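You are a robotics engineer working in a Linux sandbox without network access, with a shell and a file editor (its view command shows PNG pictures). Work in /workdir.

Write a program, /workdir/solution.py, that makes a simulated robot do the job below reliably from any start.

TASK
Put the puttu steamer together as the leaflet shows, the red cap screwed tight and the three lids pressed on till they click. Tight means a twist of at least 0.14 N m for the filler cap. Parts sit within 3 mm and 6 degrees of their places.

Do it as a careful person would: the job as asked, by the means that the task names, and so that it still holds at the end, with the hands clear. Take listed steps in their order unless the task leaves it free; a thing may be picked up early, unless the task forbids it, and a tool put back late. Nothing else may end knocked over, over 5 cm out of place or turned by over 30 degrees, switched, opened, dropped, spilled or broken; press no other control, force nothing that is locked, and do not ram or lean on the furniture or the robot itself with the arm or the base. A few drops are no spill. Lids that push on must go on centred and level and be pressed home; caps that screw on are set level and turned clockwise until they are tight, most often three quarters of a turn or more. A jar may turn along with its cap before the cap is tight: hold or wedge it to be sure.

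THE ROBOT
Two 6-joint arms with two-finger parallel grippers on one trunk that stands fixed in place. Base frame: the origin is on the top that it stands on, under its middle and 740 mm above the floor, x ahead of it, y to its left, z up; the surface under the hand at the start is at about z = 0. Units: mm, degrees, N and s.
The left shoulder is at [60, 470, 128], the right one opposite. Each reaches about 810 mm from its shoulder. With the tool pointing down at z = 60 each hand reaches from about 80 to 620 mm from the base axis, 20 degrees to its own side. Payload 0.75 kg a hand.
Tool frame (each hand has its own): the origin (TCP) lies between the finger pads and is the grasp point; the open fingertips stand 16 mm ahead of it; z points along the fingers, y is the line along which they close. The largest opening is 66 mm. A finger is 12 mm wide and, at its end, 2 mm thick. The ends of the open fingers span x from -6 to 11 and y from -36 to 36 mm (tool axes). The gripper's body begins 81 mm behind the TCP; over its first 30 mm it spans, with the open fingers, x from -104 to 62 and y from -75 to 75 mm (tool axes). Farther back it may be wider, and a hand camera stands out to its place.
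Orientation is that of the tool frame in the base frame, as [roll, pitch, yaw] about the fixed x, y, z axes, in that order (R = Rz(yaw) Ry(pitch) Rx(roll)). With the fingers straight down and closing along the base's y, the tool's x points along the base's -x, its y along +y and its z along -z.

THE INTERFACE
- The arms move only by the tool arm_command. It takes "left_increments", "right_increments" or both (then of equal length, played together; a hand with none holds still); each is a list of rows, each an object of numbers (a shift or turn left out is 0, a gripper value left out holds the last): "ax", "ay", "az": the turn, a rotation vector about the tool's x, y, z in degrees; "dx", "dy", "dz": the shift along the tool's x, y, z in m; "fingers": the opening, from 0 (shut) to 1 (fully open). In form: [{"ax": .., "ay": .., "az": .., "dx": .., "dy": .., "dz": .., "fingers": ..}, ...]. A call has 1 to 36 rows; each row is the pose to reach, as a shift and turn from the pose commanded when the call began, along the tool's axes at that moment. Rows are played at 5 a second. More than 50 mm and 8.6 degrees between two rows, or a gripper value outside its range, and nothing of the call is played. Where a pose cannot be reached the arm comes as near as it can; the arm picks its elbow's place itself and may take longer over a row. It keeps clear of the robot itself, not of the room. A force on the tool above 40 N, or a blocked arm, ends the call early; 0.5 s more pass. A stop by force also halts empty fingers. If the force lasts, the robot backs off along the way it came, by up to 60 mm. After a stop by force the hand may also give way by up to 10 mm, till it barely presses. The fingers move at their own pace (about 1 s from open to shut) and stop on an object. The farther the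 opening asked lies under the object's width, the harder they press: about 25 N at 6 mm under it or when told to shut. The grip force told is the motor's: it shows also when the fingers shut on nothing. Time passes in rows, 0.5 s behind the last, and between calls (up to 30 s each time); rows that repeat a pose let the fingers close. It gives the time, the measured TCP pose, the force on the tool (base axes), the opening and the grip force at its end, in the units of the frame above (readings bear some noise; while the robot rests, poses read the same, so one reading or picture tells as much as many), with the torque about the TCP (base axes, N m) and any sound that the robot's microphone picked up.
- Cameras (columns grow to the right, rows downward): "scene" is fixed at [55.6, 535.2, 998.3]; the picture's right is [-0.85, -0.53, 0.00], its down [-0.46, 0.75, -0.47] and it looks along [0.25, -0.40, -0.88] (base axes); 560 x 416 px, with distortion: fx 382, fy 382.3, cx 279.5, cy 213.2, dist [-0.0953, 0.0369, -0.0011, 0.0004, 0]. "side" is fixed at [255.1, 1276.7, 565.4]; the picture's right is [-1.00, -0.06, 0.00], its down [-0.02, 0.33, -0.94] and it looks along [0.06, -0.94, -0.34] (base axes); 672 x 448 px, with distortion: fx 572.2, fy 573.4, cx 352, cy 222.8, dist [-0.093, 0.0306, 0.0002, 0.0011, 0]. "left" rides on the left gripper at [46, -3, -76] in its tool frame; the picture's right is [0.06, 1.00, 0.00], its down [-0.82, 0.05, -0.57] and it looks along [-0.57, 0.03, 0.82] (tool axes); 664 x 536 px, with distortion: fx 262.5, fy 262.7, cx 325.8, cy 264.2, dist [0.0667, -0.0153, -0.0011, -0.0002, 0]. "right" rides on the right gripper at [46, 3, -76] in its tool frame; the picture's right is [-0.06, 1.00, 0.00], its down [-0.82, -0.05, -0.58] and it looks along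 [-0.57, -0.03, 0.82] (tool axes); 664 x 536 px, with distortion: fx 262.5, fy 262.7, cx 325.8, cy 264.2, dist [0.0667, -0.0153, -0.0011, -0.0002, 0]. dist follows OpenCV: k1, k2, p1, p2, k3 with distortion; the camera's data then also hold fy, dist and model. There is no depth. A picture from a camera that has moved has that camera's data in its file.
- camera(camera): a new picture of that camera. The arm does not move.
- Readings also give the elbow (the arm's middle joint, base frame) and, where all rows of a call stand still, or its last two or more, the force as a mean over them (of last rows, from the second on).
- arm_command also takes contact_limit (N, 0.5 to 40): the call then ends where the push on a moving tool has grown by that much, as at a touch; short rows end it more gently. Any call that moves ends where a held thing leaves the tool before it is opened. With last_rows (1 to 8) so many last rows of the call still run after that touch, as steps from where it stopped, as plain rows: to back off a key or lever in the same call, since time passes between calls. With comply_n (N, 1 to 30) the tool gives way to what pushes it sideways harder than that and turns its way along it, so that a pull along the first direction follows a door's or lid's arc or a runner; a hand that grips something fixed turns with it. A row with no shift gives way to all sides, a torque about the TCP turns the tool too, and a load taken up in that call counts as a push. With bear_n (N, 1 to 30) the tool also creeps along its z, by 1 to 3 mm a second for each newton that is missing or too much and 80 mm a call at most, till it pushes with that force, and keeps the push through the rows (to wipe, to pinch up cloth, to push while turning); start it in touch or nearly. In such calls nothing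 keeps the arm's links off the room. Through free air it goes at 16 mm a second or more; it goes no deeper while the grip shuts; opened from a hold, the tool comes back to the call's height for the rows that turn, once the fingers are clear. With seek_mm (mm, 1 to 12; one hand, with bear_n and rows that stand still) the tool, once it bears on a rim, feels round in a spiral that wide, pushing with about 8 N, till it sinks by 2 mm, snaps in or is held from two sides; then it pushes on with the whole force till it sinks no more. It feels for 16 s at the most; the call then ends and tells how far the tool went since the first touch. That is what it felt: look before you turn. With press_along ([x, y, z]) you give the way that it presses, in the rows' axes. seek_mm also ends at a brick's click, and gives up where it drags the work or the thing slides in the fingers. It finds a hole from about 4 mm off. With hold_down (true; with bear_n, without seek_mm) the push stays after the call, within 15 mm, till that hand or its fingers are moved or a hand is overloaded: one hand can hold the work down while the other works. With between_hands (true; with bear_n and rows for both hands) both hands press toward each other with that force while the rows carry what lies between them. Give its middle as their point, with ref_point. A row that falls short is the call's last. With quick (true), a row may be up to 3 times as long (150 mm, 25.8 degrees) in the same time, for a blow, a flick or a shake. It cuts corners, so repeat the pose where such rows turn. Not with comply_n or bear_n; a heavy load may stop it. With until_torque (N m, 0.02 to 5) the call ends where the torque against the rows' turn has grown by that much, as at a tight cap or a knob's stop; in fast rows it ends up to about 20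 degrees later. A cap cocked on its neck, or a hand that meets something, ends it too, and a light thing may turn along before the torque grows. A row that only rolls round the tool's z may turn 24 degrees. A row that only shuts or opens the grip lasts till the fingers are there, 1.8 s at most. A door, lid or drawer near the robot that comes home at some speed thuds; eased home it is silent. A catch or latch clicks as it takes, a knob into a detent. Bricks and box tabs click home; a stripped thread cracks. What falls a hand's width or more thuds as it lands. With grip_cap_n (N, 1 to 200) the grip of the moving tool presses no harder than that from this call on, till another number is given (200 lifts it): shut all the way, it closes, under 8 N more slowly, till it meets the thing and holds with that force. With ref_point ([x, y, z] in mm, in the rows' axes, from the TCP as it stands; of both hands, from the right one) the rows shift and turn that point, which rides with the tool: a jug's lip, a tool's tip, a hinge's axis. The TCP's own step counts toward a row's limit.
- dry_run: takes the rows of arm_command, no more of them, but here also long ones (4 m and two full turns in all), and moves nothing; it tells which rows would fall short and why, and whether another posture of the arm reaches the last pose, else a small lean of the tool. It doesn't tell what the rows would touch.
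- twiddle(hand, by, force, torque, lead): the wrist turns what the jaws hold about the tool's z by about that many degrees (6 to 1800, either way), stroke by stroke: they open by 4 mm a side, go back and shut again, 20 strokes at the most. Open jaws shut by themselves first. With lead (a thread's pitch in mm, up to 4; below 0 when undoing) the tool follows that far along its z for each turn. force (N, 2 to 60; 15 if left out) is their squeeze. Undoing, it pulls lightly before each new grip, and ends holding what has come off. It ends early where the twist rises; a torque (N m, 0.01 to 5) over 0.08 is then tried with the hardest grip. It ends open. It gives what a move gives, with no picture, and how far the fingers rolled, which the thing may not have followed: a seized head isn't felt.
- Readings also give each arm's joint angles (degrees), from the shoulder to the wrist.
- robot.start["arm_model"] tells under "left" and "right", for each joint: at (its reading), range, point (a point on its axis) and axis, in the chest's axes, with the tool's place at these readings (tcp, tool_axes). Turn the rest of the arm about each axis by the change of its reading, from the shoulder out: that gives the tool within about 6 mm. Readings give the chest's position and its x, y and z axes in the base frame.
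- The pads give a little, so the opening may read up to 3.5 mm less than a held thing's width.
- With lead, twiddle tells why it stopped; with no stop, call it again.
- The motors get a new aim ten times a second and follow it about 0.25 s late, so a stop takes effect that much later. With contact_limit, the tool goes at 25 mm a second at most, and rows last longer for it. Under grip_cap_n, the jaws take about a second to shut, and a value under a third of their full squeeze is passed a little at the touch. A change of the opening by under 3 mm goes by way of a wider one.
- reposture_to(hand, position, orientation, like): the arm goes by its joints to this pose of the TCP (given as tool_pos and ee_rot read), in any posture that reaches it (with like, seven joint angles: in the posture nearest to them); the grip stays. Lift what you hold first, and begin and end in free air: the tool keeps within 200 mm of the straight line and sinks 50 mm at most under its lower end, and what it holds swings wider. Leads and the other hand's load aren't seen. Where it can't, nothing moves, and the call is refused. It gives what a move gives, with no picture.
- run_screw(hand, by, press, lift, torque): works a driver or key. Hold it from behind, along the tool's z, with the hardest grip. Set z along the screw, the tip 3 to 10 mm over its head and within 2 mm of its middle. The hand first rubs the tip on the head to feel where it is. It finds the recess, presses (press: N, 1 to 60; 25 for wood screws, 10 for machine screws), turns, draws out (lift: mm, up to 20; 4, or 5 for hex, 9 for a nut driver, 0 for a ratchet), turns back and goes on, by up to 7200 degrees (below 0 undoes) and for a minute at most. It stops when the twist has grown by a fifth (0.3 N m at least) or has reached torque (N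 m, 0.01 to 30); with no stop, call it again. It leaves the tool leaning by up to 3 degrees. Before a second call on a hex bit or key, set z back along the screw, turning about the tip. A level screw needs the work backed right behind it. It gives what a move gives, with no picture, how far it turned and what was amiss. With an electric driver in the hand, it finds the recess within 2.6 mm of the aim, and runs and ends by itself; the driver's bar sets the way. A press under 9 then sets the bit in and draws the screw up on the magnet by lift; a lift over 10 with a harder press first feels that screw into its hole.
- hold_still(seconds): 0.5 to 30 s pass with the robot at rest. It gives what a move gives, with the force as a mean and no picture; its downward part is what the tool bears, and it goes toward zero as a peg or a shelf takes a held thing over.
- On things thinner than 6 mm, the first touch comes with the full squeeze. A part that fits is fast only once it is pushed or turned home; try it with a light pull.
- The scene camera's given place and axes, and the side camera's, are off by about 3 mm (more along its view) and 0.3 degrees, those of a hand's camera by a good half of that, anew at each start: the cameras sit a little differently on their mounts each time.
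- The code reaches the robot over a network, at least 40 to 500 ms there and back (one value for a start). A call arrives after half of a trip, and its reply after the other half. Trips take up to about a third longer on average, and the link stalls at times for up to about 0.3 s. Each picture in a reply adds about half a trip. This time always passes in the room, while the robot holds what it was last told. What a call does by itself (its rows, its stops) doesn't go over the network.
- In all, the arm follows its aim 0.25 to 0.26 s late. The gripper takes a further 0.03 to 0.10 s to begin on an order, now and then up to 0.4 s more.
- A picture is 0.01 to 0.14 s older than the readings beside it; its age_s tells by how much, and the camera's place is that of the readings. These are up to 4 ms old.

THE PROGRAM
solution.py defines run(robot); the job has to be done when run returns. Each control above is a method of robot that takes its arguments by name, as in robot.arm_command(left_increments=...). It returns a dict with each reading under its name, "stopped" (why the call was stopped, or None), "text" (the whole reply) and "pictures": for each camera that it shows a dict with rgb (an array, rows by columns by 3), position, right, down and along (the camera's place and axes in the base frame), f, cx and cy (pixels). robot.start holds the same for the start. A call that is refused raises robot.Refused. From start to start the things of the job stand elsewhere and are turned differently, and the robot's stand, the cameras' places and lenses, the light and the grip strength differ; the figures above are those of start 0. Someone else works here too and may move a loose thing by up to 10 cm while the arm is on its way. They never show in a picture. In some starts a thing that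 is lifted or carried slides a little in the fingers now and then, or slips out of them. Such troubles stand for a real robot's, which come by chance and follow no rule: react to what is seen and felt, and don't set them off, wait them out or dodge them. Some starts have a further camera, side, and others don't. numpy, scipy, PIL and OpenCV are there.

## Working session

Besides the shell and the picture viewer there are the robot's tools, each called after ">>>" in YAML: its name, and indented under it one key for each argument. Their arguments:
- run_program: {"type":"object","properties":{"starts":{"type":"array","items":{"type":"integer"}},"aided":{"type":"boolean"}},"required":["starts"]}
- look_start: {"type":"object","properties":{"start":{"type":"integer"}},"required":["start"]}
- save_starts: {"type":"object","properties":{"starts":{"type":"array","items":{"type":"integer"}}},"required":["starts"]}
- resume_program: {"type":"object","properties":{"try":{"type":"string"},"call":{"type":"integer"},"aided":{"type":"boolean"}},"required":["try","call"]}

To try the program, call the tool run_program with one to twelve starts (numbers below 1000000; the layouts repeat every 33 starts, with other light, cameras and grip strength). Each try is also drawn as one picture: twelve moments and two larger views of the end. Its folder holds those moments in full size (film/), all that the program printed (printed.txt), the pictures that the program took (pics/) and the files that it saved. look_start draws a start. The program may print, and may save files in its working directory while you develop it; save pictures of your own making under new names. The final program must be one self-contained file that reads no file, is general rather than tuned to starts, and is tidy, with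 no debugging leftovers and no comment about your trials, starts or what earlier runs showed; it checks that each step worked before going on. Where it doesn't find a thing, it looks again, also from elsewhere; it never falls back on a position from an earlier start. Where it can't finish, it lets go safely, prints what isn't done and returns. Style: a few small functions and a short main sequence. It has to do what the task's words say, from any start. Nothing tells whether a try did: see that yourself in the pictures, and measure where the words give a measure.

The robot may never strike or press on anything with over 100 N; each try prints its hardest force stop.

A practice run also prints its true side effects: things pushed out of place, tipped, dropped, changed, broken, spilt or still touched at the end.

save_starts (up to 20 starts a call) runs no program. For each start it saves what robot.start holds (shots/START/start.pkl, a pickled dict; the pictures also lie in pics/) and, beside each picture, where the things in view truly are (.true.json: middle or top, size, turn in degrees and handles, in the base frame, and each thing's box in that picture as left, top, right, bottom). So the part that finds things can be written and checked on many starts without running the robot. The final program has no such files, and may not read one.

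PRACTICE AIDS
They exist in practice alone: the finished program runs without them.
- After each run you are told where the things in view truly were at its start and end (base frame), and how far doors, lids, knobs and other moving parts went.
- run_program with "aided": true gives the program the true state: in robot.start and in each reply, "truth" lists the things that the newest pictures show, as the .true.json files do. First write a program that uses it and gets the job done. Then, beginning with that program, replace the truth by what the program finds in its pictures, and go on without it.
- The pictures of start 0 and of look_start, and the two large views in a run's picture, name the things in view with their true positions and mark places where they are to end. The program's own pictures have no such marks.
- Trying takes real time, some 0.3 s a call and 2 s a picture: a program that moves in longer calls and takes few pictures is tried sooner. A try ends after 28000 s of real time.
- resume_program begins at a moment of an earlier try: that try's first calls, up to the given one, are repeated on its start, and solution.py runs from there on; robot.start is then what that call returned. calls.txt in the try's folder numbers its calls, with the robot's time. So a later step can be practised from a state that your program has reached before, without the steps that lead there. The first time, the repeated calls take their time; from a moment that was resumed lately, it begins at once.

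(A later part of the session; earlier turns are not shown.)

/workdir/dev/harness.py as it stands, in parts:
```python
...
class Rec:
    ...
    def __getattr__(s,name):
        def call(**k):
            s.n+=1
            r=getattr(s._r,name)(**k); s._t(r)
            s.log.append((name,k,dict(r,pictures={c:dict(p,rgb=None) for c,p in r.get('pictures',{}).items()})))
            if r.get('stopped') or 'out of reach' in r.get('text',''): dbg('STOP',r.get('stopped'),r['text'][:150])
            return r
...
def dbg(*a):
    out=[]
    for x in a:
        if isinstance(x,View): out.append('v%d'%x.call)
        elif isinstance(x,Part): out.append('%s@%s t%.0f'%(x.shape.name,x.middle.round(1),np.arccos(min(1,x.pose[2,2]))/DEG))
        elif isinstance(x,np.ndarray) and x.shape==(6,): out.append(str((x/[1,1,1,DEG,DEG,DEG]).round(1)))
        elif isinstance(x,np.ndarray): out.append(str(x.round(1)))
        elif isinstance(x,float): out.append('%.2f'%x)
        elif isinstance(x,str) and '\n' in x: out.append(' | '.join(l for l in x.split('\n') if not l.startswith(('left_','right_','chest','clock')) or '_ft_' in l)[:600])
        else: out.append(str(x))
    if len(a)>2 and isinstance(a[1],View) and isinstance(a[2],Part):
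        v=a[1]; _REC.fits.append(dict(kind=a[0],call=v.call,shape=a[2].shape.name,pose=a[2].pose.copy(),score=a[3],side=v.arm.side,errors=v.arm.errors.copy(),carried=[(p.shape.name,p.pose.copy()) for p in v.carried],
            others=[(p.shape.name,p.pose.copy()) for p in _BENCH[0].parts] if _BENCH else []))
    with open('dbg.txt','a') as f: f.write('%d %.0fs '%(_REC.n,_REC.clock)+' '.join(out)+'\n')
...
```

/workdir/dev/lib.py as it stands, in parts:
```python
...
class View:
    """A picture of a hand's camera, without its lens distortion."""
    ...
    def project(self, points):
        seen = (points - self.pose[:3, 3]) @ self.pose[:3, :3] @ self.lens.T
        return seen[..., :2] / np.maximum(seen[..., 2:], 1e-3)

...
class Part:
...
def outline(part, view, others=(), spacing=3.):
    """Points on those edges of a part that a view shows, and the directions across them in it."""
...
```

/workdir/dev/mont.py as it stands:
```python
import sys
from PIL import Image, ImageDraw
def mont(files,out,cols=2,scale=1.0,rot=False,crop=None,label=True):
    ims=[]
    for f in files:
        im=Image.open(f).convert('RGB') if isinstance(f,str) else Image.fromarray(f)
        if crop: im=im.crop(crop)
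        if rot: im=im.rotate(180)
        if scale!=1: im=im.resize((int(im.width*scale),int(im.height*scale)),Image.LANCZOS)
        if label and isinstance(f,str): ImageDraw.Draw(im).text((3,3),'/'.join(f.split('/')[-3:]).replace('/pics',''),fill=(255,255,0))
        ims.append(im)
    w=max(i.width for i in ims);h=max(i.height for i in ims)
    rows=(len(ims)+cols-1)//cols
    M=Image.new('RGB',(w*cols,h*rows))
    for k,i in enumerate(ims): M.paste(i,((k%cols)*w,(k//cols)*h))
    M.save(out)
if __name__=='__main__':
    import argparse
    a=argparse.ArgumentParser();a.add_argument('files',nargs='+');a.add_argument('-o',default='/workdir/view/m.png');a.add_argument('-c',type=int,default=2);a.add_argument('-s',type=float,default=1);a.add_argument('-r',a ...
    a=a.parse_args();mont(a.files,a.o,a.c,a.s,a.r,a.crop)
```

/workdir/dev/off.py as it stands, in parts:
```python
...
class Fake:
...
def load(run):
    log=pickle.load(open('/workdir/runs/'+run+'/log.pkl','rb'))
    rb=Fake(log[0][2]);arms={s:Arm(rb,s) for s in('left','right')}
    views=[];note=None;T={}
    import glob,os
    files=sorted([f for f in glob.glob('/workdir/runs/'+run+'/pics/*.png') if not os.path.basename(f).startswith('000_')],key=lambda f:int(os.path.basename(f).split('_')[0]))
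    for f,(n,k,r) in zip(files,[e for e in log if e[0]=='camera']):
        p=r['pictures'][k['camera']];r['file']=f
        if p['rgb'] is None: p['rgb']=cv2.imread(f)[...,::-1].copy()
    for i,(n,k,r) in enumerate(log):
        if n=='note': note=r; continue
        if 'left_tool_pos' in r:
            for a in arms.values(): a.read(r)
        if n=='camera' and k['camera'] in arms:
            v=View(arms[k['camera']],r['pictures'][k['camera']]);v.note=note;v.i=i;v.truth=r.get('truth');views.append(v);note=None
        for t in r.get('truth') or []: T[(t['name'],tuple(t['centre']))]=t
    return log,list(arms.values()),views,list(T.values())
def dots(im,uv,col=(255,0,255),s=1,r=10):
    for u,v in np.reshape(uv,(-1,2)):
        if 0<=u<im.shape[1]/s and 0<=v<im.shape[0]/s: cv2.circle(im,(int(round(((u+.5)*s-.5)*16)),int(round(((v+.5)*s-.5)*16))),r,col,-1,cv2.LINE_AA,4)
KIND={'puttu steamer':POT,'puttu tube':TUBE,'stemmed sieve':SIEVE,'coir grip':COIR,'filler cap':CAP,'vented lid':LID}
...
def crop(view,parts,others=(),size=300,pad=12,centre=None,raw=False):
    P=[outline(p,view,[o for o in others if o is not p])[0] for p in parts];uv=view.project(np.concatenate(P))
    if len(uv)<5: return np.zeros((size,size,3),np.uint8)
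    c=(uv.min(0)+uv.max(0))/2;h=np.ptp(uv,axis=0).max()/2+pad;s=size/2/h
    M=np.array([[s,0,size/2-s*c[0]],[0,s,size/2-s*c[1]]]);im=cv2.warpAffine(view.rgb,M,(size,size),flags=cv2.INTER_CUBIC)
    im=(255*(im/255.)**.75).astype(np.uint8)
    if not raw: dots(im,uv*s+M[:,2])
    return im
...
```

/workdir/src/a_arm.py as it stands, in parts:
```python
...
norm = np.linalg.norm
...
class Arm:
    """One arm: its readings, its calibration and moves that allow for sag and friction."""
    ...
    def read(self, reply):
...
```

```bash
cd /workdir; grep -v "^.* held " runs/010_start32/dbg.txt | cut -c1-330 | head -120
```

```text
44 102s tilted coir grip@[200.7 191.3  29.7] t17 0.82
44 102s == cap [ 270.9 -536.1   22. ] right 0.00 20.00 0.58 False
46 113s locate v46 cap@[ 270.9 -536.    21.1] t2 0.93 [ 0.1  0.1 -0.9 -1.3 -2.   0. ]
48 115s locate v48 cap@[ 271.  -536.    20.9] t3 0.89 [ 0.1  0.  -0.3 -0.2 -0.3 -0. ]
50 120s at grip [-0.4 -0.6  0.5  0.  -0.2  0. ]
51 121s shut 28.90 32.80 [ 1.5 -1.4  3.3]
53 123s fitting 0.61 0 15
56 131s locate v56 pot@[305.9 -89.3  51.5] t4 0.49 [3.1 2.8 1.5 3.6 0.2 0.3]
59 135s locate v59 pot@[305.9 -89.4  51.6] t4 0.41 [ 0.  -0.1  0.1 -0.1 -0.1  0.1]
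61 138s locate v61 pot@[305.6 -91.3  52.2] t1 0.43 [-0.3 -1.9  0.6 -2.4  0.5  0.3]
62 141s near [ 0.8  0.  96.1] [-3.8 -7.2 -0.5]
63 143s press left_ft_force: [1.4, 1.1, -0.7] | left_ft_torque: [0.05, 0.04, -0.03] | right_ft_force: [1.0, 1.5, 13.9] | right_ft_torque: [-0.34, 0.27, -0.04] | right joints allow a turn about the tool's z of: [200.0, -140.0] | head pan, tilt: [-4.4, 52.6]
63 143s set [-3.  -2.8 92. ] [ 1.   1.5 13.9]
65 150s turned [  5.6  -5.9  -0.5  11.3   0.6 119.9] [-6.4  4.3 91.7] left_ft_force: [-0.7, 0.1, 0.3] | left_ft_torque: [0.01, 0.0, -0.02] | right_ft_force: [-1.1, -7.5, 8.7] | right_ft_torque: [-0.11, 0.1, 0.06] | right joints allow a turn about the tool's z of: [70.0, -270.0] | head pan, tilt: [-4.4, 52.6]
66 150s locate v66 pot@[306.  -91.4  52.3] t1 0.46 [ 0.4 -0.1  0.1 -0.8 -0.1 -0.2]
70 167s turned [  0.8  -3.1   1.5  18.8   1.1 119.3] [-2.6 -4.8 77.2] left_ft_force: [-0.1, -0.5, 1.4] | left_ft_torque: [-0.01, -0.02, -0.02] | right_ft_force: [-4.6, -8.2, 9.5] | right_ft_torque: [-0.13, -0.07, 0.12] | right joints allow a turn about the tool's z of: [70.0, -270.0] | head pan, tilt: [-4.4, 52.6]
71 167s locate v71 pot@[303.2 -88.   52.2] t2 0.28 [-2.8  3.4 -0.1  1.1  0.6  2. ]
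75 177s STOP stopped in row 3 (right hand): the torque grew by the amount asked; the commanded pose is now the measured one left_ft_force: [0.1, -0.4, -0.7] | left_ft_torque: [0.0, 0.02, 0.01]
75 177s turned [-2.8  1.1  0.6  2.  -0.1 11.3] [ -2.5 -13.9  77.3] left_ft_force: [0.1, -0.4, -0.7] | left_ft_torque: [0.0, 0.02, 0.01] | right_ft_force: [-2.8, -2.8, -3.0] | right_ft_torque: [0.09, -0.17, -0.14] | right joints allow a turn about the tool's z of: [190.0, -160.0] | head pan, tilt: [-4.4, 52.6] | stopped in row 3 
76 177s locate v76 pot@[305.3 -90.2  54.9] t1 0.22 [-0.7  1.3  2.6  0.7  0.4  3.9]
80 184s locate v80 cap@[308.9 -77.9  89.7] t2 0.38 [ 5.5  0.4  0.5 -0.1  0.   0. ]
80 184s result [ -7.7 -11.9  77.8]
80 184s == tube [446.3 115.3  75. ] right 40.00 66.67 2.59 False
83 192s locate v83 tube@[446.2 114.   75.9] t1 0.76 [-0.1 -1.3  0.9 -0.9  0.7  0. ]
85 194s locate v85 tube@[446.2 114.2  75.7] t1 0.72 [ 0.   0.2 -0.1 -0.   0.1 -0. ]
87 200s at grip [-2.7  0.6 -0.6 -0.1 -0.2  0.3]
88 202s shut 49.40 32.70 [-3.9 -5.8  0.7]
90 205s fitting 2.10 0 4
93 211s locate v93 pot@[301.1 -82.8  52.5] t3 0.58 [-4.9  8.7  0.2 -3.1 -1.4 -4.9]
96 215s locate v96 pot@[301.2 -82.7  52.4] t3 0.55 [ 0.1  0.1 -0.1  0.  -0.  -0. ]
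98 218s locate v98 pot@[301.1 -82.9  52.6] t3 0.53 [-0.1 -0.2  0.1 -0.   0.   0. ]
98 218s over [ -1.4  -2.7 109.8] [0.3 0.2 2.7]
99 221s near [ -0.7   0.4 103.3] [0.2 1.  1.8]
100 223s entered [-1.1 -3.2 94.3] [0.5 2.8 5.3]
102 225s down [-2.2 -4.8 80.5] [-0.1  1.2  5.9]
107 233s locate v107 tube@[ 320.  -128.2  145.3] t1 0.79 [ 3.6 -1.9 -2.6  1.7  2.5 -0. ]
107 233s result [-3.2 -4.6 77.7]
107 233s == tube [475.1 212.3  75. ] left 20.00 84.61 0.62 False
110 244s locate v110 tube@[476.6 213.6  74.5] t1 0.79 [ 1.5  1.2 -0.5 -0.2  0.9  0. ]
112 247s locate v112 tube@[476.6 213.6  74.8] t1 0.79 [-0.   0.1  0.3 -0.  -0.   0. ]
114 252s at grip [ 0.8  0.8  0.  -0.1  0.2  0. ]
115 253s shut 50.20 33.00 [-2.4 -0.3  2.8]
117 256s fitting 0.48 0 21
120 262s locate v120 pot@[304.4 -79.6  51. ] t2 0.61 [ 3.3  3.3 -1.5  2.8 -0.9  1.2]
123 266s locate v123 pot@[304.3 -80.1  51.5] t2 0.50 [-0.2 -0.5  0.5 -0.7  0.2 -0.3]
125 269s locate v125 pot@[306.  -78.5  52.1] t2 0.54 [ 1.7  1.7  0.6 -0.6  2.8 -0.8]
125 269s over [  4.5   2.  105.9] [  6.9 -13.1   2.7]
126 272s near [  0.8  -0.8 107.8] [-7.5 11.4 -6. ]
127 275s entered [ -0.4   5.1 101.1] [ 2.7 -3.8  9.1]
129 282s sought [ 3.6  2.6 85.3] [ 0.7 -3.1  2.5]
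131 284s down [ 4.8  0.4 86.2] [ 2.4 -3.7  7.7]
136 290s locate v136 tube@[340.3 -40.  143.8] t2 0.63 [-3.4  1.6 -5.2 -3.  -2.9  0. ]
136 290s result [ 5.4  0.2 80.8]
136 290s == tube [289.9 294.9  75. ] left 20.00 104.61 0.61 False
138 296s locate v138 tube@[291.3 296.4  74.2] t1 0.85 [ 1.4  1.5 -0.8 -0.   0.9 -0. ]
140 298s locate v140 tube@[291.4 296.5  74.8] t1 0.83 [ 0.1  0.2  0.5  0.  -0.   0. ]
142 304s at grip [-0.1  0.8  0.  -0.2  0.2 -0.3]
143 305s shut 50.20 32.50 [-0.9 -2.2  3.3]
145 308s fitting 0.45 0 34
148 314s locate v148 pot@[307.7 -77.1  50.8] t1 0.78 [ 1.6  1.4 -1.3  0.5 -0.6  1.6]
151 318s locate v151 pot@[307.7 -77.1  50.7] t1 0.65 [-0.   0.  -0.2 -0.   0.1  0.1]
153 321s locate v153 pot@[307.7 -77.1  50.7] t1 0.62 [ 0.1 -0.   0.  -0.1 -0.   0.1]
153 321s over [ -1.1   0.9 102.7] [  5.8 -14.6   2.6]
154 323s near [ -0.4  -1.4 100.8] [ 4.3 -8.6  0.6]
155 326s entered [ 0.8 -0.8 89.8] [ 4.  -9.8  1.4]
157 328s down [ 0.8  0.3 83.9] [  3.2 -11.3   4.2]
162 334s locate v162 tube@[253.  -66.6 146. ] t1 0.76 [-0.9 -1.4 -1.   1.  -0.3 -0. ]
162 334s result [ 1.4 -0.6 82.4]
162 334s == sieve [ 502.9 -567.6   44. ] right 20.00 90.31 1.67 False
165 347s locate v165 sieve@[ 503.  -567.4   44.3] t0 0.86 [ 0.1  0.2  0.3 -0.2 -0.2 -0. ]
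167 349s locate v167 sieve@[ 502.9 -567.2   44.5] t0 0.85 [-0.1  0.2  0.2 -0.1 -0.  -0. ]
169 353s at grip [1.8 0.  1.  0.  0.5 0.1]
170 355s shut 10.30 33.20 [-1.1  1.1  1.7]
172 357s fitting 1.60 40 18
175 364s locate v175 tube@[337.8 -39.2 143.5] t0 0.87 [-2.5  0.8 -0.3 -1.3 -1.6  0. ]
178 368s locate v178 tube@[337.7 -40.9 145.6] t1 0.77 [-0.2 -1.7  2.  -0.5  0.5 -0. ]
180 371s locate v180 tube@[337.7 -40.8 145.4] t1 0.71 [ 0.   0.1 -0.2 -0.1  0.   0. ]
180 371s over [  1.2   3.4 133.3] [1.3 2.8 3.7]
181 373s near [  0.2   0.7 125.5] [2.4 5.2 3.2]
182 376s entered [  0.9  -0.6 110.8] [ 7.5 11.6  5.6]
184 379s down [ 3.2 -1.4 51.5] [6.2 9.9 3.7]
189 386s locate v189 sieve@[341.4 -36.  134. ] t3 0.85 [-0.7 -0.2 -0.9  0.2 -0.5  0. ]
189 386s result [4.8 1.9 7.3]
189 386s == sieve [ 497.5 -384.6   56. ] right 10.00 90.30 1.24 False
192 394s locate v192 sieve@[ 497.5 -384.6   57.2] t0 0.92 [-0.1  0.   1.2  0.1 -0.1  0. ]
194 396s locate v194 sieve@[ 497.4 -384.4   57.4] t0 0.90 [-0.   0.2  0.2 -0.1  0.   0. ]
196 400s at grip [ 0.9  0.3  0.3  0.1  0.4 -0. ]
197 402s shut 10.30 33.00 [1.4 0.1 4.8]
199 404s fitting 1.23 40 4
202 410s locate v202 tube@[251.9 -68.2 143.4] t1 0.80 [-1.  -1.5 -2.5 -1.  -0.2  0. ]
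204 413s locate v204 tube@[252.3 -68.2 144.9] t1 0.75 [ 0.3 -0.1  1.5  0.3 -0.   0. ]
206 415s locate v206 tube@[252.2 -68.2 144.6] t1 0.74 [-0.1  0.1 -0.3 -0.1 -0.  -0. ]
206 415s over [  2.8  -1.2 132.7] [1.9 8.2 4.7]
207 418s near [ -0.1   0.5 129.2] [2.7 6.  2.2]
208 420s entered [  0.3  -0.1 116.2] [2.4 7.5 3.5]
210 424s down [ 0.  -1.7 58. ] [3.8 9.  3.5]
215 430s locate v215 sieve@[250.8 -70.3 143. ] t5 0.86 [ 2.8  3.8 -2.7  2.1 -0.2 -0. ]
215 430s result [ 3.6  4.9 17. ]
215 430s == sieve [ 385.  -573.9   44. ] right 10.00 90.30 1.23 False
218 438s locate v218 sieve@[ 385.2 -573.4   44.7] t0 0.88 [ 0.3  0.5  0.7 -0.5  0.1  0. ]
220 441s locate v220 sieve@[ 385.1 -573.4   44.9] t0 0.91 [-0.1 -0.   0.2  0.1 -0.1 -0. ]
222 445s at grip [1.4 0.2 1.  0.4 0.2 0.1]
223 446s shut 10.50 33.10 [-0.3 -0.5  2.6]
225 449s fitting 1.26 40 0
228 455s locate v228 tube@[ 319.2 -128.7  142.8] t1 0.83 [-0.8 -0.5 -2.5 -0.3 -0.6 -0. ]
230 458s locate v230 tube@[ 319.5 -128.8  143.8] t1 0.76 [ 0.3 -0.1  1.   0.2 -0.  -0. ]
232 460s locate v232 tube@[ 319.5 -128.7  143.6] t1 0.76 [ 0.1  0.  -0.2  0.  -0.1 -0. ]
232 460s over [ -0.5  -1.  133.4] [4.4 7.7 6.1]
233 463s near [ -0.8  -0.1 127.7] [4.6 8.1 4.5]
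234 465s entered [  1.   -0.2 116.3] [5.2 7.7 4.6]
236 468s down [ 2.2 -0.5 58.6] [5.7 7.9 2.6]
241 475s locate v241 sieve@[ 316.9 -131.   143.9] t5 0.70 [ 2.9  3.1 -0.  -0.6  0.7  0. ]
241 475s result [ 6.9 -2.  18.9]
241 475s == coir grip [200.7 191.3  29.7] right 30.00 30.45 1.86 False
244 486s locate v244 coir grip@[201.1 191.4  28.8] t17 0.87 [ 0.5  0.1 -0.9  1.8 -0.3 -0. ]
246 488s locate v246 coir grip@[201.  191.5  28.7] t18 0.83 [-0.1  0.1 -0.1  0.1 -0.   0. ]
248 493s at grip [-0.5 -0.8 -0.5 -0.1 -0.  -0.3]
249 495s shut 58.30 32.60 [ -3.2 -14.7   0.9]
251 497s fitting 1.51 0 27
254 503s locate v254 tube@[ 319.6 -129.9  145.1] t1 0.79 [ 0.1 -1.1  1.5 -0.1  0.9 -0. ]
```

View /workdir/runs/010_start32/film.png

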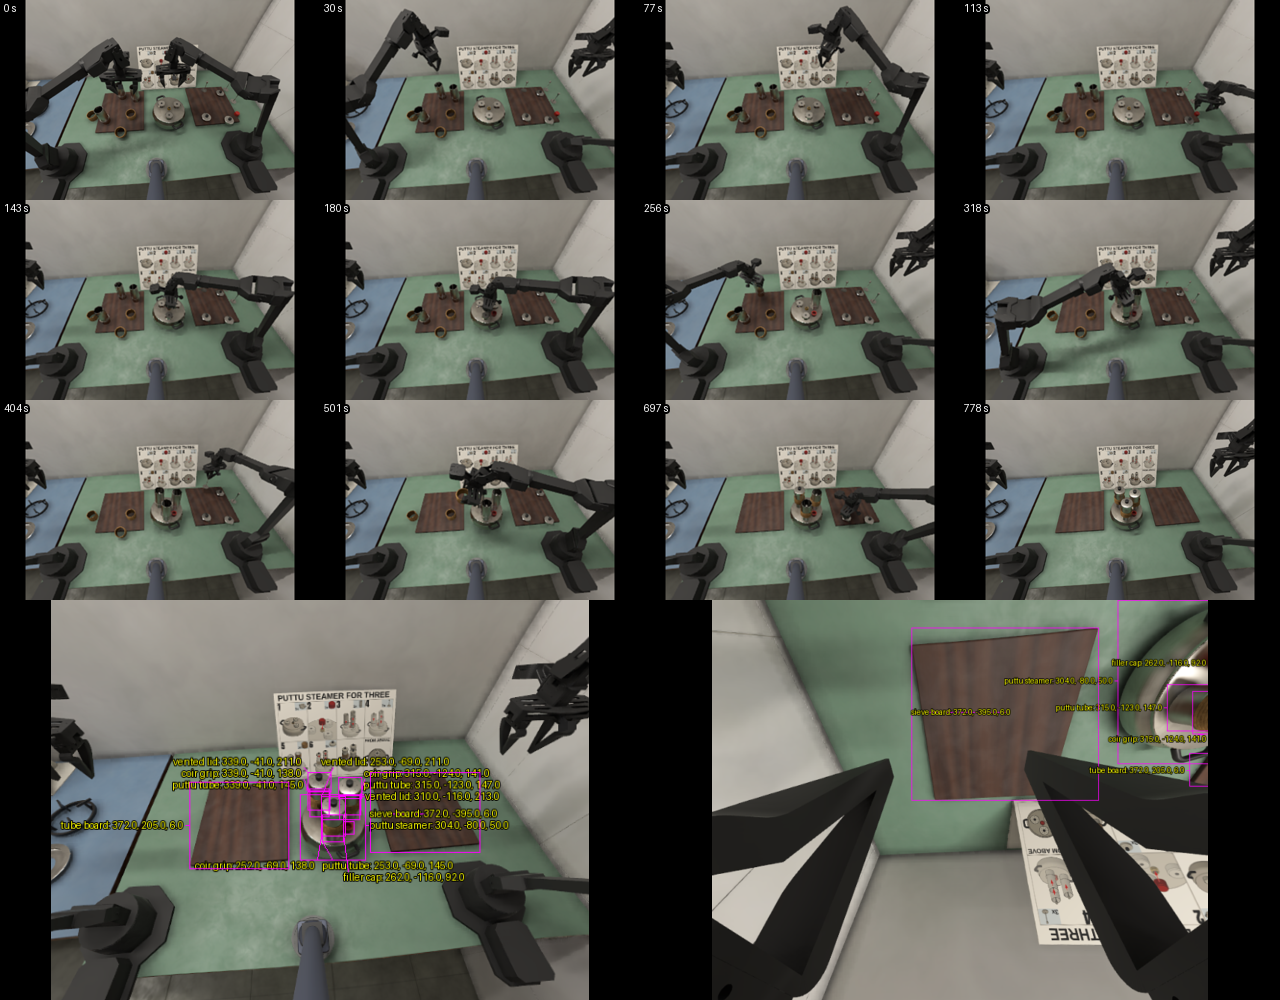

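```bash
cd /workdir; sed -i "s/if not l.startswith(('left_','right_','chest','clock')) or '_ft_' in l)\[:600\]/if not l.startswith(('left_','right_','chest','clock','head','right joints','left joints')))[:300]/" dev/harness.py; F='s/left_ft_force.*right_ft_force/F/;s/right joints allow[^|]*|//;s/head pan[^|]*//'; grep -v " held " runs/010_start32/dbg.txt | tail -n +121 | grep -v locate | sed "$F" | cut -c1-260; for s in 1 10; do echo; grep -E "near|press|set|turned|STOP|pot@|result" runs/010_start$s/dbg.txt | sed "$F" | cut -c1-200| head -32; done; grep held runs/010_start32/dbg.txt | awk '{print}' | cut -c1-100 | head -24
```

```text
259 510s over [ -0.    2.3 135.2] [ 1.2 -0.2  2.6]
260 512s near [  1.7  -0.1 128.1] [-0.2 -1.2  1.3]
261 515s entered [  0.1  -0.7 114.9] [-0.4 -0.7  1.7]
263 519s down [-4.1 -1.4 36. ] [ 0.  -0.4  5.7]
268 526s result [-2.5 -1.  36.6]
268 526s == coir grip [312.3 139.   32. ] left 30.00 30.45 2.15 False
276 545s at grip [-1.4  0.6  0.1 -0.2  0.2 -0.4]
277 547s shut 57.50 33.00 [-2.3  2.4  1.8]
279 549s fitting 1.67 0 1
286 561s over [  1.6  -2.4 130.3] [  9.  -12.7   5.5]
287 563s near [ -1.    0.6 126.5] [ 10.  -13.8   5. ]
288 566s entered [ -0.8  -0.1 115.1] [  9.3 -13.3   4.3]
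290 570s down [-0.8 -2.2 37.4] [ 0.6 -2.2  2. ]
295 576s result [-0.5 -1.3 36.3]
295 576s == coir grip [327.7 390.   20. ] left 20.00 30.49 1.62 False
302 590s at grip [-1.  -1.5  0.2  0.2 -0.4  0.2]
303 592s shut 58.30 32.80 [0.1 1.5 6.6]
305 594s fitting 1.23 15 28
313 609s over [  2.2   3.9 125.4] [ 2.4 -7.5  2.2]
314 611s near [  0.1   1.1 126.6] [  4.7 -14.5   6.2]
315 613s entered [ -0.4   0.6 122.4] [  5.6 -13.2   7. ]
317 626s press F: [0.0, -0.7, 0.1] | right_ft_torque: [-0.01, -0.01, -0.02] | left joints allow a turn about the tool's z of: [180.0, -160.0] | 
317 626s sought [ 1.2 -0.3 40.8] [ 4.3 -6.1 -0.1]
318 626s down [ 0.6 -0.2 39.5] [ 4.3 -6.1 -0.1]
323 633s result [-0.4  2.1 31.7]
323 633s == lid [ 452.8 -490.7   28. ] right 10.00 34.28 0.37 False
331 651s at grip [ 1.5  0.1  1.6 -0.2  0.3  0.2]
332 653s shut 16.20 32.80 [ 0.4 -0.7  5.4]
334 655s fitting 0.49 0 12
342 668s over [  2.6   0.4 132.8] [ 7.7 12.5  6. ]
343 671s near [  0.   -0.4 128. ] [ 7.4 11.9  4.8]
344 673s entered [ -2.3  -0.2 120.6] [5.4 9.1 3.9]
346 676s sought [ -2.3  -0.1 114.6] [2.8 4.3 4.9]
348 678s press F: [1.9, 1.6, 27.8] | right_ft_torque: [-0.38, 0.51, 0.08] |  
348 678s down [  1.   -0.6 114.6] [ 1.9  1.6 27.8]
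353 684s result [ -0.7  -0.6 113.8]
353 684s == lid [ 263.4 -324.2   28. ] right 0.00 34.00 0.37 False
360 697s at grip [ 1.8  0.1  1.   0.2  0.4 -0.2]
361 699s shut 16.50 32.90 [-1.6  0.2  5.8]
363 701s fitting inf 0 0
370 714s over [ -0.6  -1.6 130.7] [ 4.8 10.   4.2]
371 716s near [  1.2   0.1 127.4] [4.4 9.8 3.8]
372 718s entered [  1.3   0.1 116.7] [3.5 8.3 4.7]
374 721s press F: [0.5, 3.7, 29.4] | right_ft_torque: [-0.76, 0.27, -0.04] |  | heard: snap
374 721s down [  2.1  -0.1 112.2] [ 0.5  3.7 29.4]
379 727s result [  1.6  -0.1 112.1]
379 727s == lid [ 229.7 -461.2   28. ] right 0.00 34.00 0.98 False
386 742s at grip [ 0.  -0.1  0.4 -0.1  0.2 -0.3]
387 744s shut 16.20 33.20 [ 4.  -1.4  2.9]
389 746s fitting 0.35 0 34
396 757s over [ -0.7  -0.1 132.2] [0.5 1.8 3.3]
397 760s near [  0.1  -0.2 125.9] [1.5 1.1 2.9]
398 762s entered [ -0.1  -0.8 114.8] [5.1 6.6 6. ]
400 764s press F: [0.7, 1.4, 30.1] | right_ft_torque: [-0.17, 0.2, 0.07] |  
400 764s down [ -0.9   1.2 113.9] [ 0.7  1.4 30.1]
405 770s result [ -2.    1.5 111.4]

56 122s locate v56 pot@[367.5 -97.6  50. ] t2 0.45 [ 1.1 -1.  -0.   2.  -0.4  0.7]
59 126s locate v59 pot@[366.7 -98.   51.5] t3 0.40 [-0.8 -0.3  1.5  1.   1.1  0. ]
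61 128s locate v61 pot@[366.6 -98.1  51.7] t3 0.41 [-0.2 -0.1  0.2  0.1  0.1  0. ]
62 130s near [ 0.6  1.2 97.2] [-0.1 -0.9  1.9]
63 132s press F: [0.7, 1.5, 12.1] | right_ft_torque: [-0.2, 0.32, 0.07] | right joints allow a turn about the tool's z of: [160.0, -180.0]
63 132s set [ 0.2  1.7 87.6] [ 0.7  1.5 12.1]
65 137s turned [  4.9   1.4   8.    1.8  -1.9 119.2] [-1.4 -1.6 80. ] F: [-7.5, -9.6, 7.4] | right_ft_torque: [0.23, -0.21, 0.14] | right joints allow a turn about the tool's z of: [40.0, -300.0]
66 137s locate v66 pot@[367.8 -99.2  53.1] t2 0.57 [ 1.2 -1.1  1.4 -2.5  0.7  0.7]
70 150s turned [  0.1   0.2   1.8   5.5  -1.6 119.9] [-4.5 -0.5 74.6] F: [-6.6, -7.6, 7.2] | right_ft_torque: [0.16, -0.06, 0.11] | right joints allow a turn about the tool's z of: [40.0, -300.0]
71 150s locate v71 pot@[370.5 -98.7  53. ] t2 0.51 [ 2.7  0.5 -0.  -0.2  0.   1.5]
75 164s turned [ -4.1   2.8   2.3   7.8  -0.7 119.4] [-3.6 -2.2 80.7] F: [-5.4, -4.2, 7.8] | right_ft_torque: [0.09, -0.25, 0.11] | right joints allow a turn about the tool's z of: [40.0, -300.0]
76 164s locate v76 pot@[371.7 -98.6  53.3] t2 0.53 [ 1.2  0.1  0.3  0.1 -0.   2.5]
80 179s turned [ -8.7   5.6   2.6  11.1  -0.8 119.4] [ 1.6  1.4 80.9] F: [-5.3, -3.6, 8.9] | right_ft_torque: [0.13, -0.42, 0.11] | right joints allow a turn about the tool's z of: [40.0, -310.0]
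81 179s locate v81 pot@[ 375.5 -105.9   53.8] t2 0.42 [ 3.9 -7.3  0.5  1.6 -1.2  4.9]
85 194s turned [ -7.    3.3   3.1  16.6  -0.3 119.1] [ 3.7 -0.1 80.4] F: [-7.3, -8.1, 7.0] | right_ft_torque: [-0.01, -0.37, 0.14] | right joints allow a turn about the tool's z of: [40.0, -310.0]
86 194s locate v86 pot@[ 376.5 -109.5   53.7] t2 0.36 [ 0.9 -3.6 -0.2  0.1 -1.3  8.9]
90 209s turned [-11.4   8.6   3.9  18.4   0.5 118. ] [-4.6 15.4 80.4] F: [1.4, 3.0, 8.4] | right_ft_torque: [0.16, -0.39, 0.17] | right joints allow a turn about the tool's z of: [40.0, -310.0]
91 209s locate v91 pot@[ 374.7 -111.1   54.9] t2 0.09 [-1.8 -1.6  1.2 -0.2 -0.2 -0.7]
92 211s STOP None left_ft_force: [0.0, -0.7, -0.2]
95 219s STOP stopped in row 6 (right hand): the torque grew by the amount asked; the commanded pose is now the measured one left_ft_force: [-0.3, 0.3, 0.1] | left_ft_torque: [-0.03, 0.02, 0.0
95 219s turned [-1.4 -4.5 -0.1  5.1  0.1 22.2] [15.9 12.4 82.9] F: [1.7, 0.5, 5.4] | right_ft_torque: [-0.27, 0.03, -0.15] |  stopped in row 6 (right hand): the torque grew by the amount asked; the co
96 219s locate v96 pot@[ 375.9 -108.6   55.1] t2 0.09 [-0.6  0.9  1.5 -0.   0.7  0.9]
100 225s result [16.4 14.  79.7]
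113 251s locate v113 pot@[365.7 -96.   53.2] t2 0.34 [-10.8  13.5  -0.5  -0.3   0.5  -4. ]

56 134s locate v56 pot@[317.2   7.   48.4] t2 0.43 [ 2.1  1.2 -1.6  1.7  1.1  1.2]
59 139s locate v59 pot@[317.4   4.9  52.7] t3 0.43 [ 0.2 -2.1  4.3  1.  -0.2 -0.8]
61 142s locate v61 pot@[317.2   4.8  52.7] t3 0.39 [-0.2 -0.1  0.1  0.3  0.4 -0. ]
62 145s near [-1.1 -1.1 94.2] [ 6.7 13.3  2. ]
63 147s press F: [5.5, 11.3, 2.5] | right_ft_torque: [-0.07, 0.08, -0.1] | right joints allow a turn about the tool's z of: [150.0, -200.0]
63 147s set [ 0.3 -0.4 84.2] [ 5.5 11.3  2.5]
65 153s turned [  7.6   2.5   7.1  -1.2   0.5 119.8] [ 0.2  4.3 76.9] F: [2.2, 1.9, 8.6] | right_ft_torque: [0.0, -0.22, 0.12] | right joints allow a turn about the tool's z of: [20.0, -320.0]
66 153s locate v66 pot@[316.4   4.   53.5] t3 0.43 [-0.8 -0.8  0.7 -0.6 -0.  -1.2]
70 169s turned [  2.1  -1.1   0.7  -1.6  -0.3 120.2] [-1.3  6.5 71.3] F: [-0.6, -4.6, 10.1] | right_ft_torque: [0.03, -0.5, 0.22] | right joints allow a turn about the tool's z of: [20.0, -320.0]
71 169s locate v71 pot@[318.1  -0.6  52.9] t4 0.33 [ 1.7 -4.6 -0.5  0.9  0.4  4.5]
75 181s STOP stopped in row 8 (right hand): the torque grew by the amount asked; the commanded pose is now the measured one left_ft_force: [-1.0, 0.3, 0.2] | left_ft_torque: [0.02, 0.0, 0.01]
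75 181s turned [ 0.7 -1.   0.1 -1.3 -0.1 37.2] [-4.5 -3.  72. ] F: [-5.9, -7.5, -3.5] | right_ft_torque: [0.0, -0.04, -0.09] |  stopped in row 8 (right hand): the torque grew by the amount asked; the 
76 181s locate v76 pot@[315.7   0.9  54.6] t1 0.24 [-0.7 -3.1  1.1 -1.3 -0.5  0.8]
80 187s result [ 0.3 -2.2 71.4]
93 219s locate v93 pot@[314.1  -2.9  49.5] t4 0.32 [-2.4 -6.9 -3.9  1.8 -0.2 -1.5]
53 123s held v53 cap@[ 269.6 -536.4   63. ] t6 0.93 [-2.9 -0.2  1.  -0.2  8.4 -0. ]
56 131s held v56 cap@[273.7 -67.4 129.4] t1 0.85 [ 0.1  0.   0.4  0.6 -0.2 -0.1]
59 135s held v59 cap@[307.5 -91.5 130.8] t7 0.80 [ 0.8  0.  -0.1 -0.1 -2.7  0. ]
61 138s held v61 cap@[305.9 -94.9 109.9] t4 0.75 [ 0.5 -0.1 -0.6 -0.2 -0.8  0. ]
64 143s held v64 cap@[308.4 -88.8 103.5] t2 0.72 [-0.1 -0.2  0.1 -0.4  0.4  0. ]
66 150s held v66 cap@[313.8 -93.6 103.1] t5 0.90 [-0.9  0.   0.2 -0.2  3.8  0. ]
71 167s held v71 cap@[306.4 -85.6  91.8] t1 0.38 [ 0.2 -0.  -2.8 -0.  -0.9  0. ]
76 177s held v76 cap@[305.  -73.3  91.5] t6 0.30 [-4.7  0.1 -1.4  0.1 -5.1  0. ]
90 205s held v90 tube@[445.6 114.4 118.7] t2 0.64 [-1.   1.3 -0.4  0.3  0.1  0.1]
93 211s held v93 tube@[ 337.9 -214.7  189.2] t0 0.69 [ 0.2  0.1  0.  -0.  -0.1  0. ]
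96 215s held v96 tube@[ 316.6 -128.6  188.7] t3 0.64 [-0.1  0.  -0.   0.   0.2 -0. ]
98 218s held v98 tube@[ 316.1 -127.1  177.4] t2 0.66 [ 0.  -0.   0.  -0.  -0.2  0. ]
101 223s held v101 tube@[ 315.8 -127.   161.5] t3 0.67 [-0.   0.  -0.  -0.  -0.1  0. ]
103 225s held v103 tube@[ 316.3 -126.3  147.9] t3 0.64 [-0.  -0.   0.   0.   0.2 -0. ]
117 256s held v117 tube@[475.5 217.5 112.9] t2 0.78 [-0.   2.1 -2.1  0.6 -0.3 -0.1]
120 262s held v120 tube@[278.9 -66.7 197.9] t4 0.79 [ 0.1  0.  -0.1  0.  -0.  -0. ]
123 266s held v123 tube@[336.3 -37.3 191.5] t2 0.79 [-0.1 -0.   0.1 -0.   0.   0. ]
125 269s held v125 tube@[338.5 -39.2 169. ] t2 0.78 [ 0.  0. -0.  0. -0. -0.]
128 275s held v128 tube@[346.7 -37.2 164.3] t3 0.73 [-0.7  0.1  0.2  0.   4.1  0. ]
129 282s STOP stopped in row 3 (left hand): it sank and bears again, or is held from two sides; the 
129 282s press left_ft_force: [0.7, -3.1, 2.5] | left_ft_torque: [0.03, -0.05, 0.03] | right_ft_forc
130 282s held v130 tube@[343.1 -40.4 149. ] t5 0.75 [-0.1 -0.2 -0.8  0.3  2.5 -0.1]
132 284s held v132 tube@[343.8 -41.6 149. ] t6 0.70 [-1.2  0.1  0.3 -0.1  2.2  0. ]
145 308s held v145 tube@[291.3 300.  117.6] t2 0.78 [-0.4  2.6 -1.4  1.2 -0.4 -0.2]
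```

```bash
cd /workdir; cat >> dev/off.py <<'E'
SHAPES={s.name:s for s in KIND.values()}
class Run:
    def __init__(s,name):
        import glob
        s.dir=(glob.glob('/workdir/runs/'+name) or glob.glob('/workdir/runs/'+name+'*'))[0]
        s.log=pickle.load(open(s.dir+'/log.pkl','rb'));s.fits=pickle.load(open(s.dir+'/fits.pkl','rb'))
        s.calls=[e for e in s.log if e[0]!='note'];rb=Fake(s.calls[0][2]);s.arms={k:Arm(rb,k) for k in('left','right')}
        for f in s.fits: s.arms[f['side']].errors=f['errors']
        import os
        files=sorted([f for f in glob.glob(s.dir+'/pics/*.png') if not os.path.basename(f).startswith('000_')],key=lambda f:int(os.path.basename(f).split('_')[0]))
        s.files=dict(zip([i for i,e in enumerate(s.calls) if e[0]=='camera'],files));s.cache={}
    def view(s,call):
        if call not in s.cache:
            n,k,r=s.calls[call];a=s.arms[k['camera']]
            a.read(next(e[2] for e in s.calls[call::-1] if 'left_tool_pos' in e[2]))
            p=dict(r['pictures'][k['camera']],rgb=cv2.imread(s.files[call])[...,::-1].copy())
            v=View(a,p);v.call=call;v.truth=r.get('truth');s.cache[call]=v
        return s.cache[call]
    def item(s,f):
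        v=copy.copy(s.view(f['call']));v.carried=[Part(SHAPES[n],p) for n,p in f['carried']] if f['kind']!='held' else []
        p=Part(SHAPES[f['shape']],f['pose'])
        o=[Part(SHAPES[n],q) for n,q in f['others']]
        return v,p,[q for q in o if norm(q.middle-p.middle)<220 and not(q.shape is p.shape and norm(q.middle-p.middle)<25)]
    def show(s,call,kind=None,size=330,raw=False):
        out=[]
        for f in s.fits:
            if f['call']==call and kind in(None,f['kind']):
                v,p,o=s.item(f);im=crop(v,[p],o,size,raw=raw);cv2.putText(im,'%d %s %.2f'%(call,f['kind'],f['score']),(3,14),0,.45,(255,255,0));out.append(im)
        return out
E
cat > dev/show.py <<'E'
# show.py run cols size item...   item: call[h|l|f][r]  (held/locate/full, r=raw)
from off import *
import re
r=Run(sys.argv[1]);cols,size=int(sys.argv[2]),int(sys.argv[3]);ims=[]
for a in sys.argv[4:]:
    m=re.match(r'(\d+)([hlf]?)(r?)',a);c=int(m[1])
    if m[2]=='f':
        v=r.view(c);im=(255*(v.rgb/255.)**.8).astype(np.uint8)
        for f in r.fits:
            if f['call']==c and not m[3]:
                w,p,o=r.item(f);dots(im,v.project(outline(p,w,o)[0]),r=8)
        cv2.putText(im,str(c),(3,20),0,.7,(255,255,0),2);ims.append(cv2.resize(im,(size,size*536//664),interpolation=cv2.INTER_AREA))
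    else: ims+=r.show(c,{'h':'held','l':'locate','':None}[m[2]],size,bool(m[3]))
mont(ims,'/workdir/view/a.png',cols)
E
python3 - <<'E'
import pickle
for s in (32,1,10):
    L=[e for e in pickle.load(open(f'/workdir/runs/010_start{s}/log.pkl','rb')) if e[0]!='note']
    print(s,[(i,[l for l in r['text'].split('\n') if 'heard' in l]) for i,(n,k,r) in enumerate(L) if 'heard' in r.get('text','')])
print(L[63][2].keys())
E
sed -i "s/            if r.get('stopped') or 'out of reach' in r.get('text',''): dbg('STOP',r.get('stopped'),r\['text'\]\[:150\])/            if r.get('stopped') or 'out of reach' in r.get('text','') or 'heard' in r.get('text',''): dbg('EVENT',r['text'])/" dev/harness.py
cd dev; python3 show.py 010_start32 3 560 56lr 56l 148lr 93lr 120lr 61f
```

```text
32 [(346, ['heard: snap']), (374, ['heard: snap']), (398, ['heard: snap'])]
1 []
10 []
dict_keys(['stopped', 'text', 'clock', 'left_tool_pos', 'left_ee_rot', 'left_ft_force', 'left_mean force', 'left_ft_torque', 'left_opening', 'left_finger_force', 'left_joint angles', 'left_elbow', 'right_tool_pos', 'right_ee_rot', 'right_ft_force', 'right_mean force', 'right_ft_torque', 'right_opening', 'right_finger_force', 'right_joint angles', 'right_elbow', "right joints allow a turn about the tool's z of", 'chest position', 'chest axes', 'truth', 'pictures'])
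```

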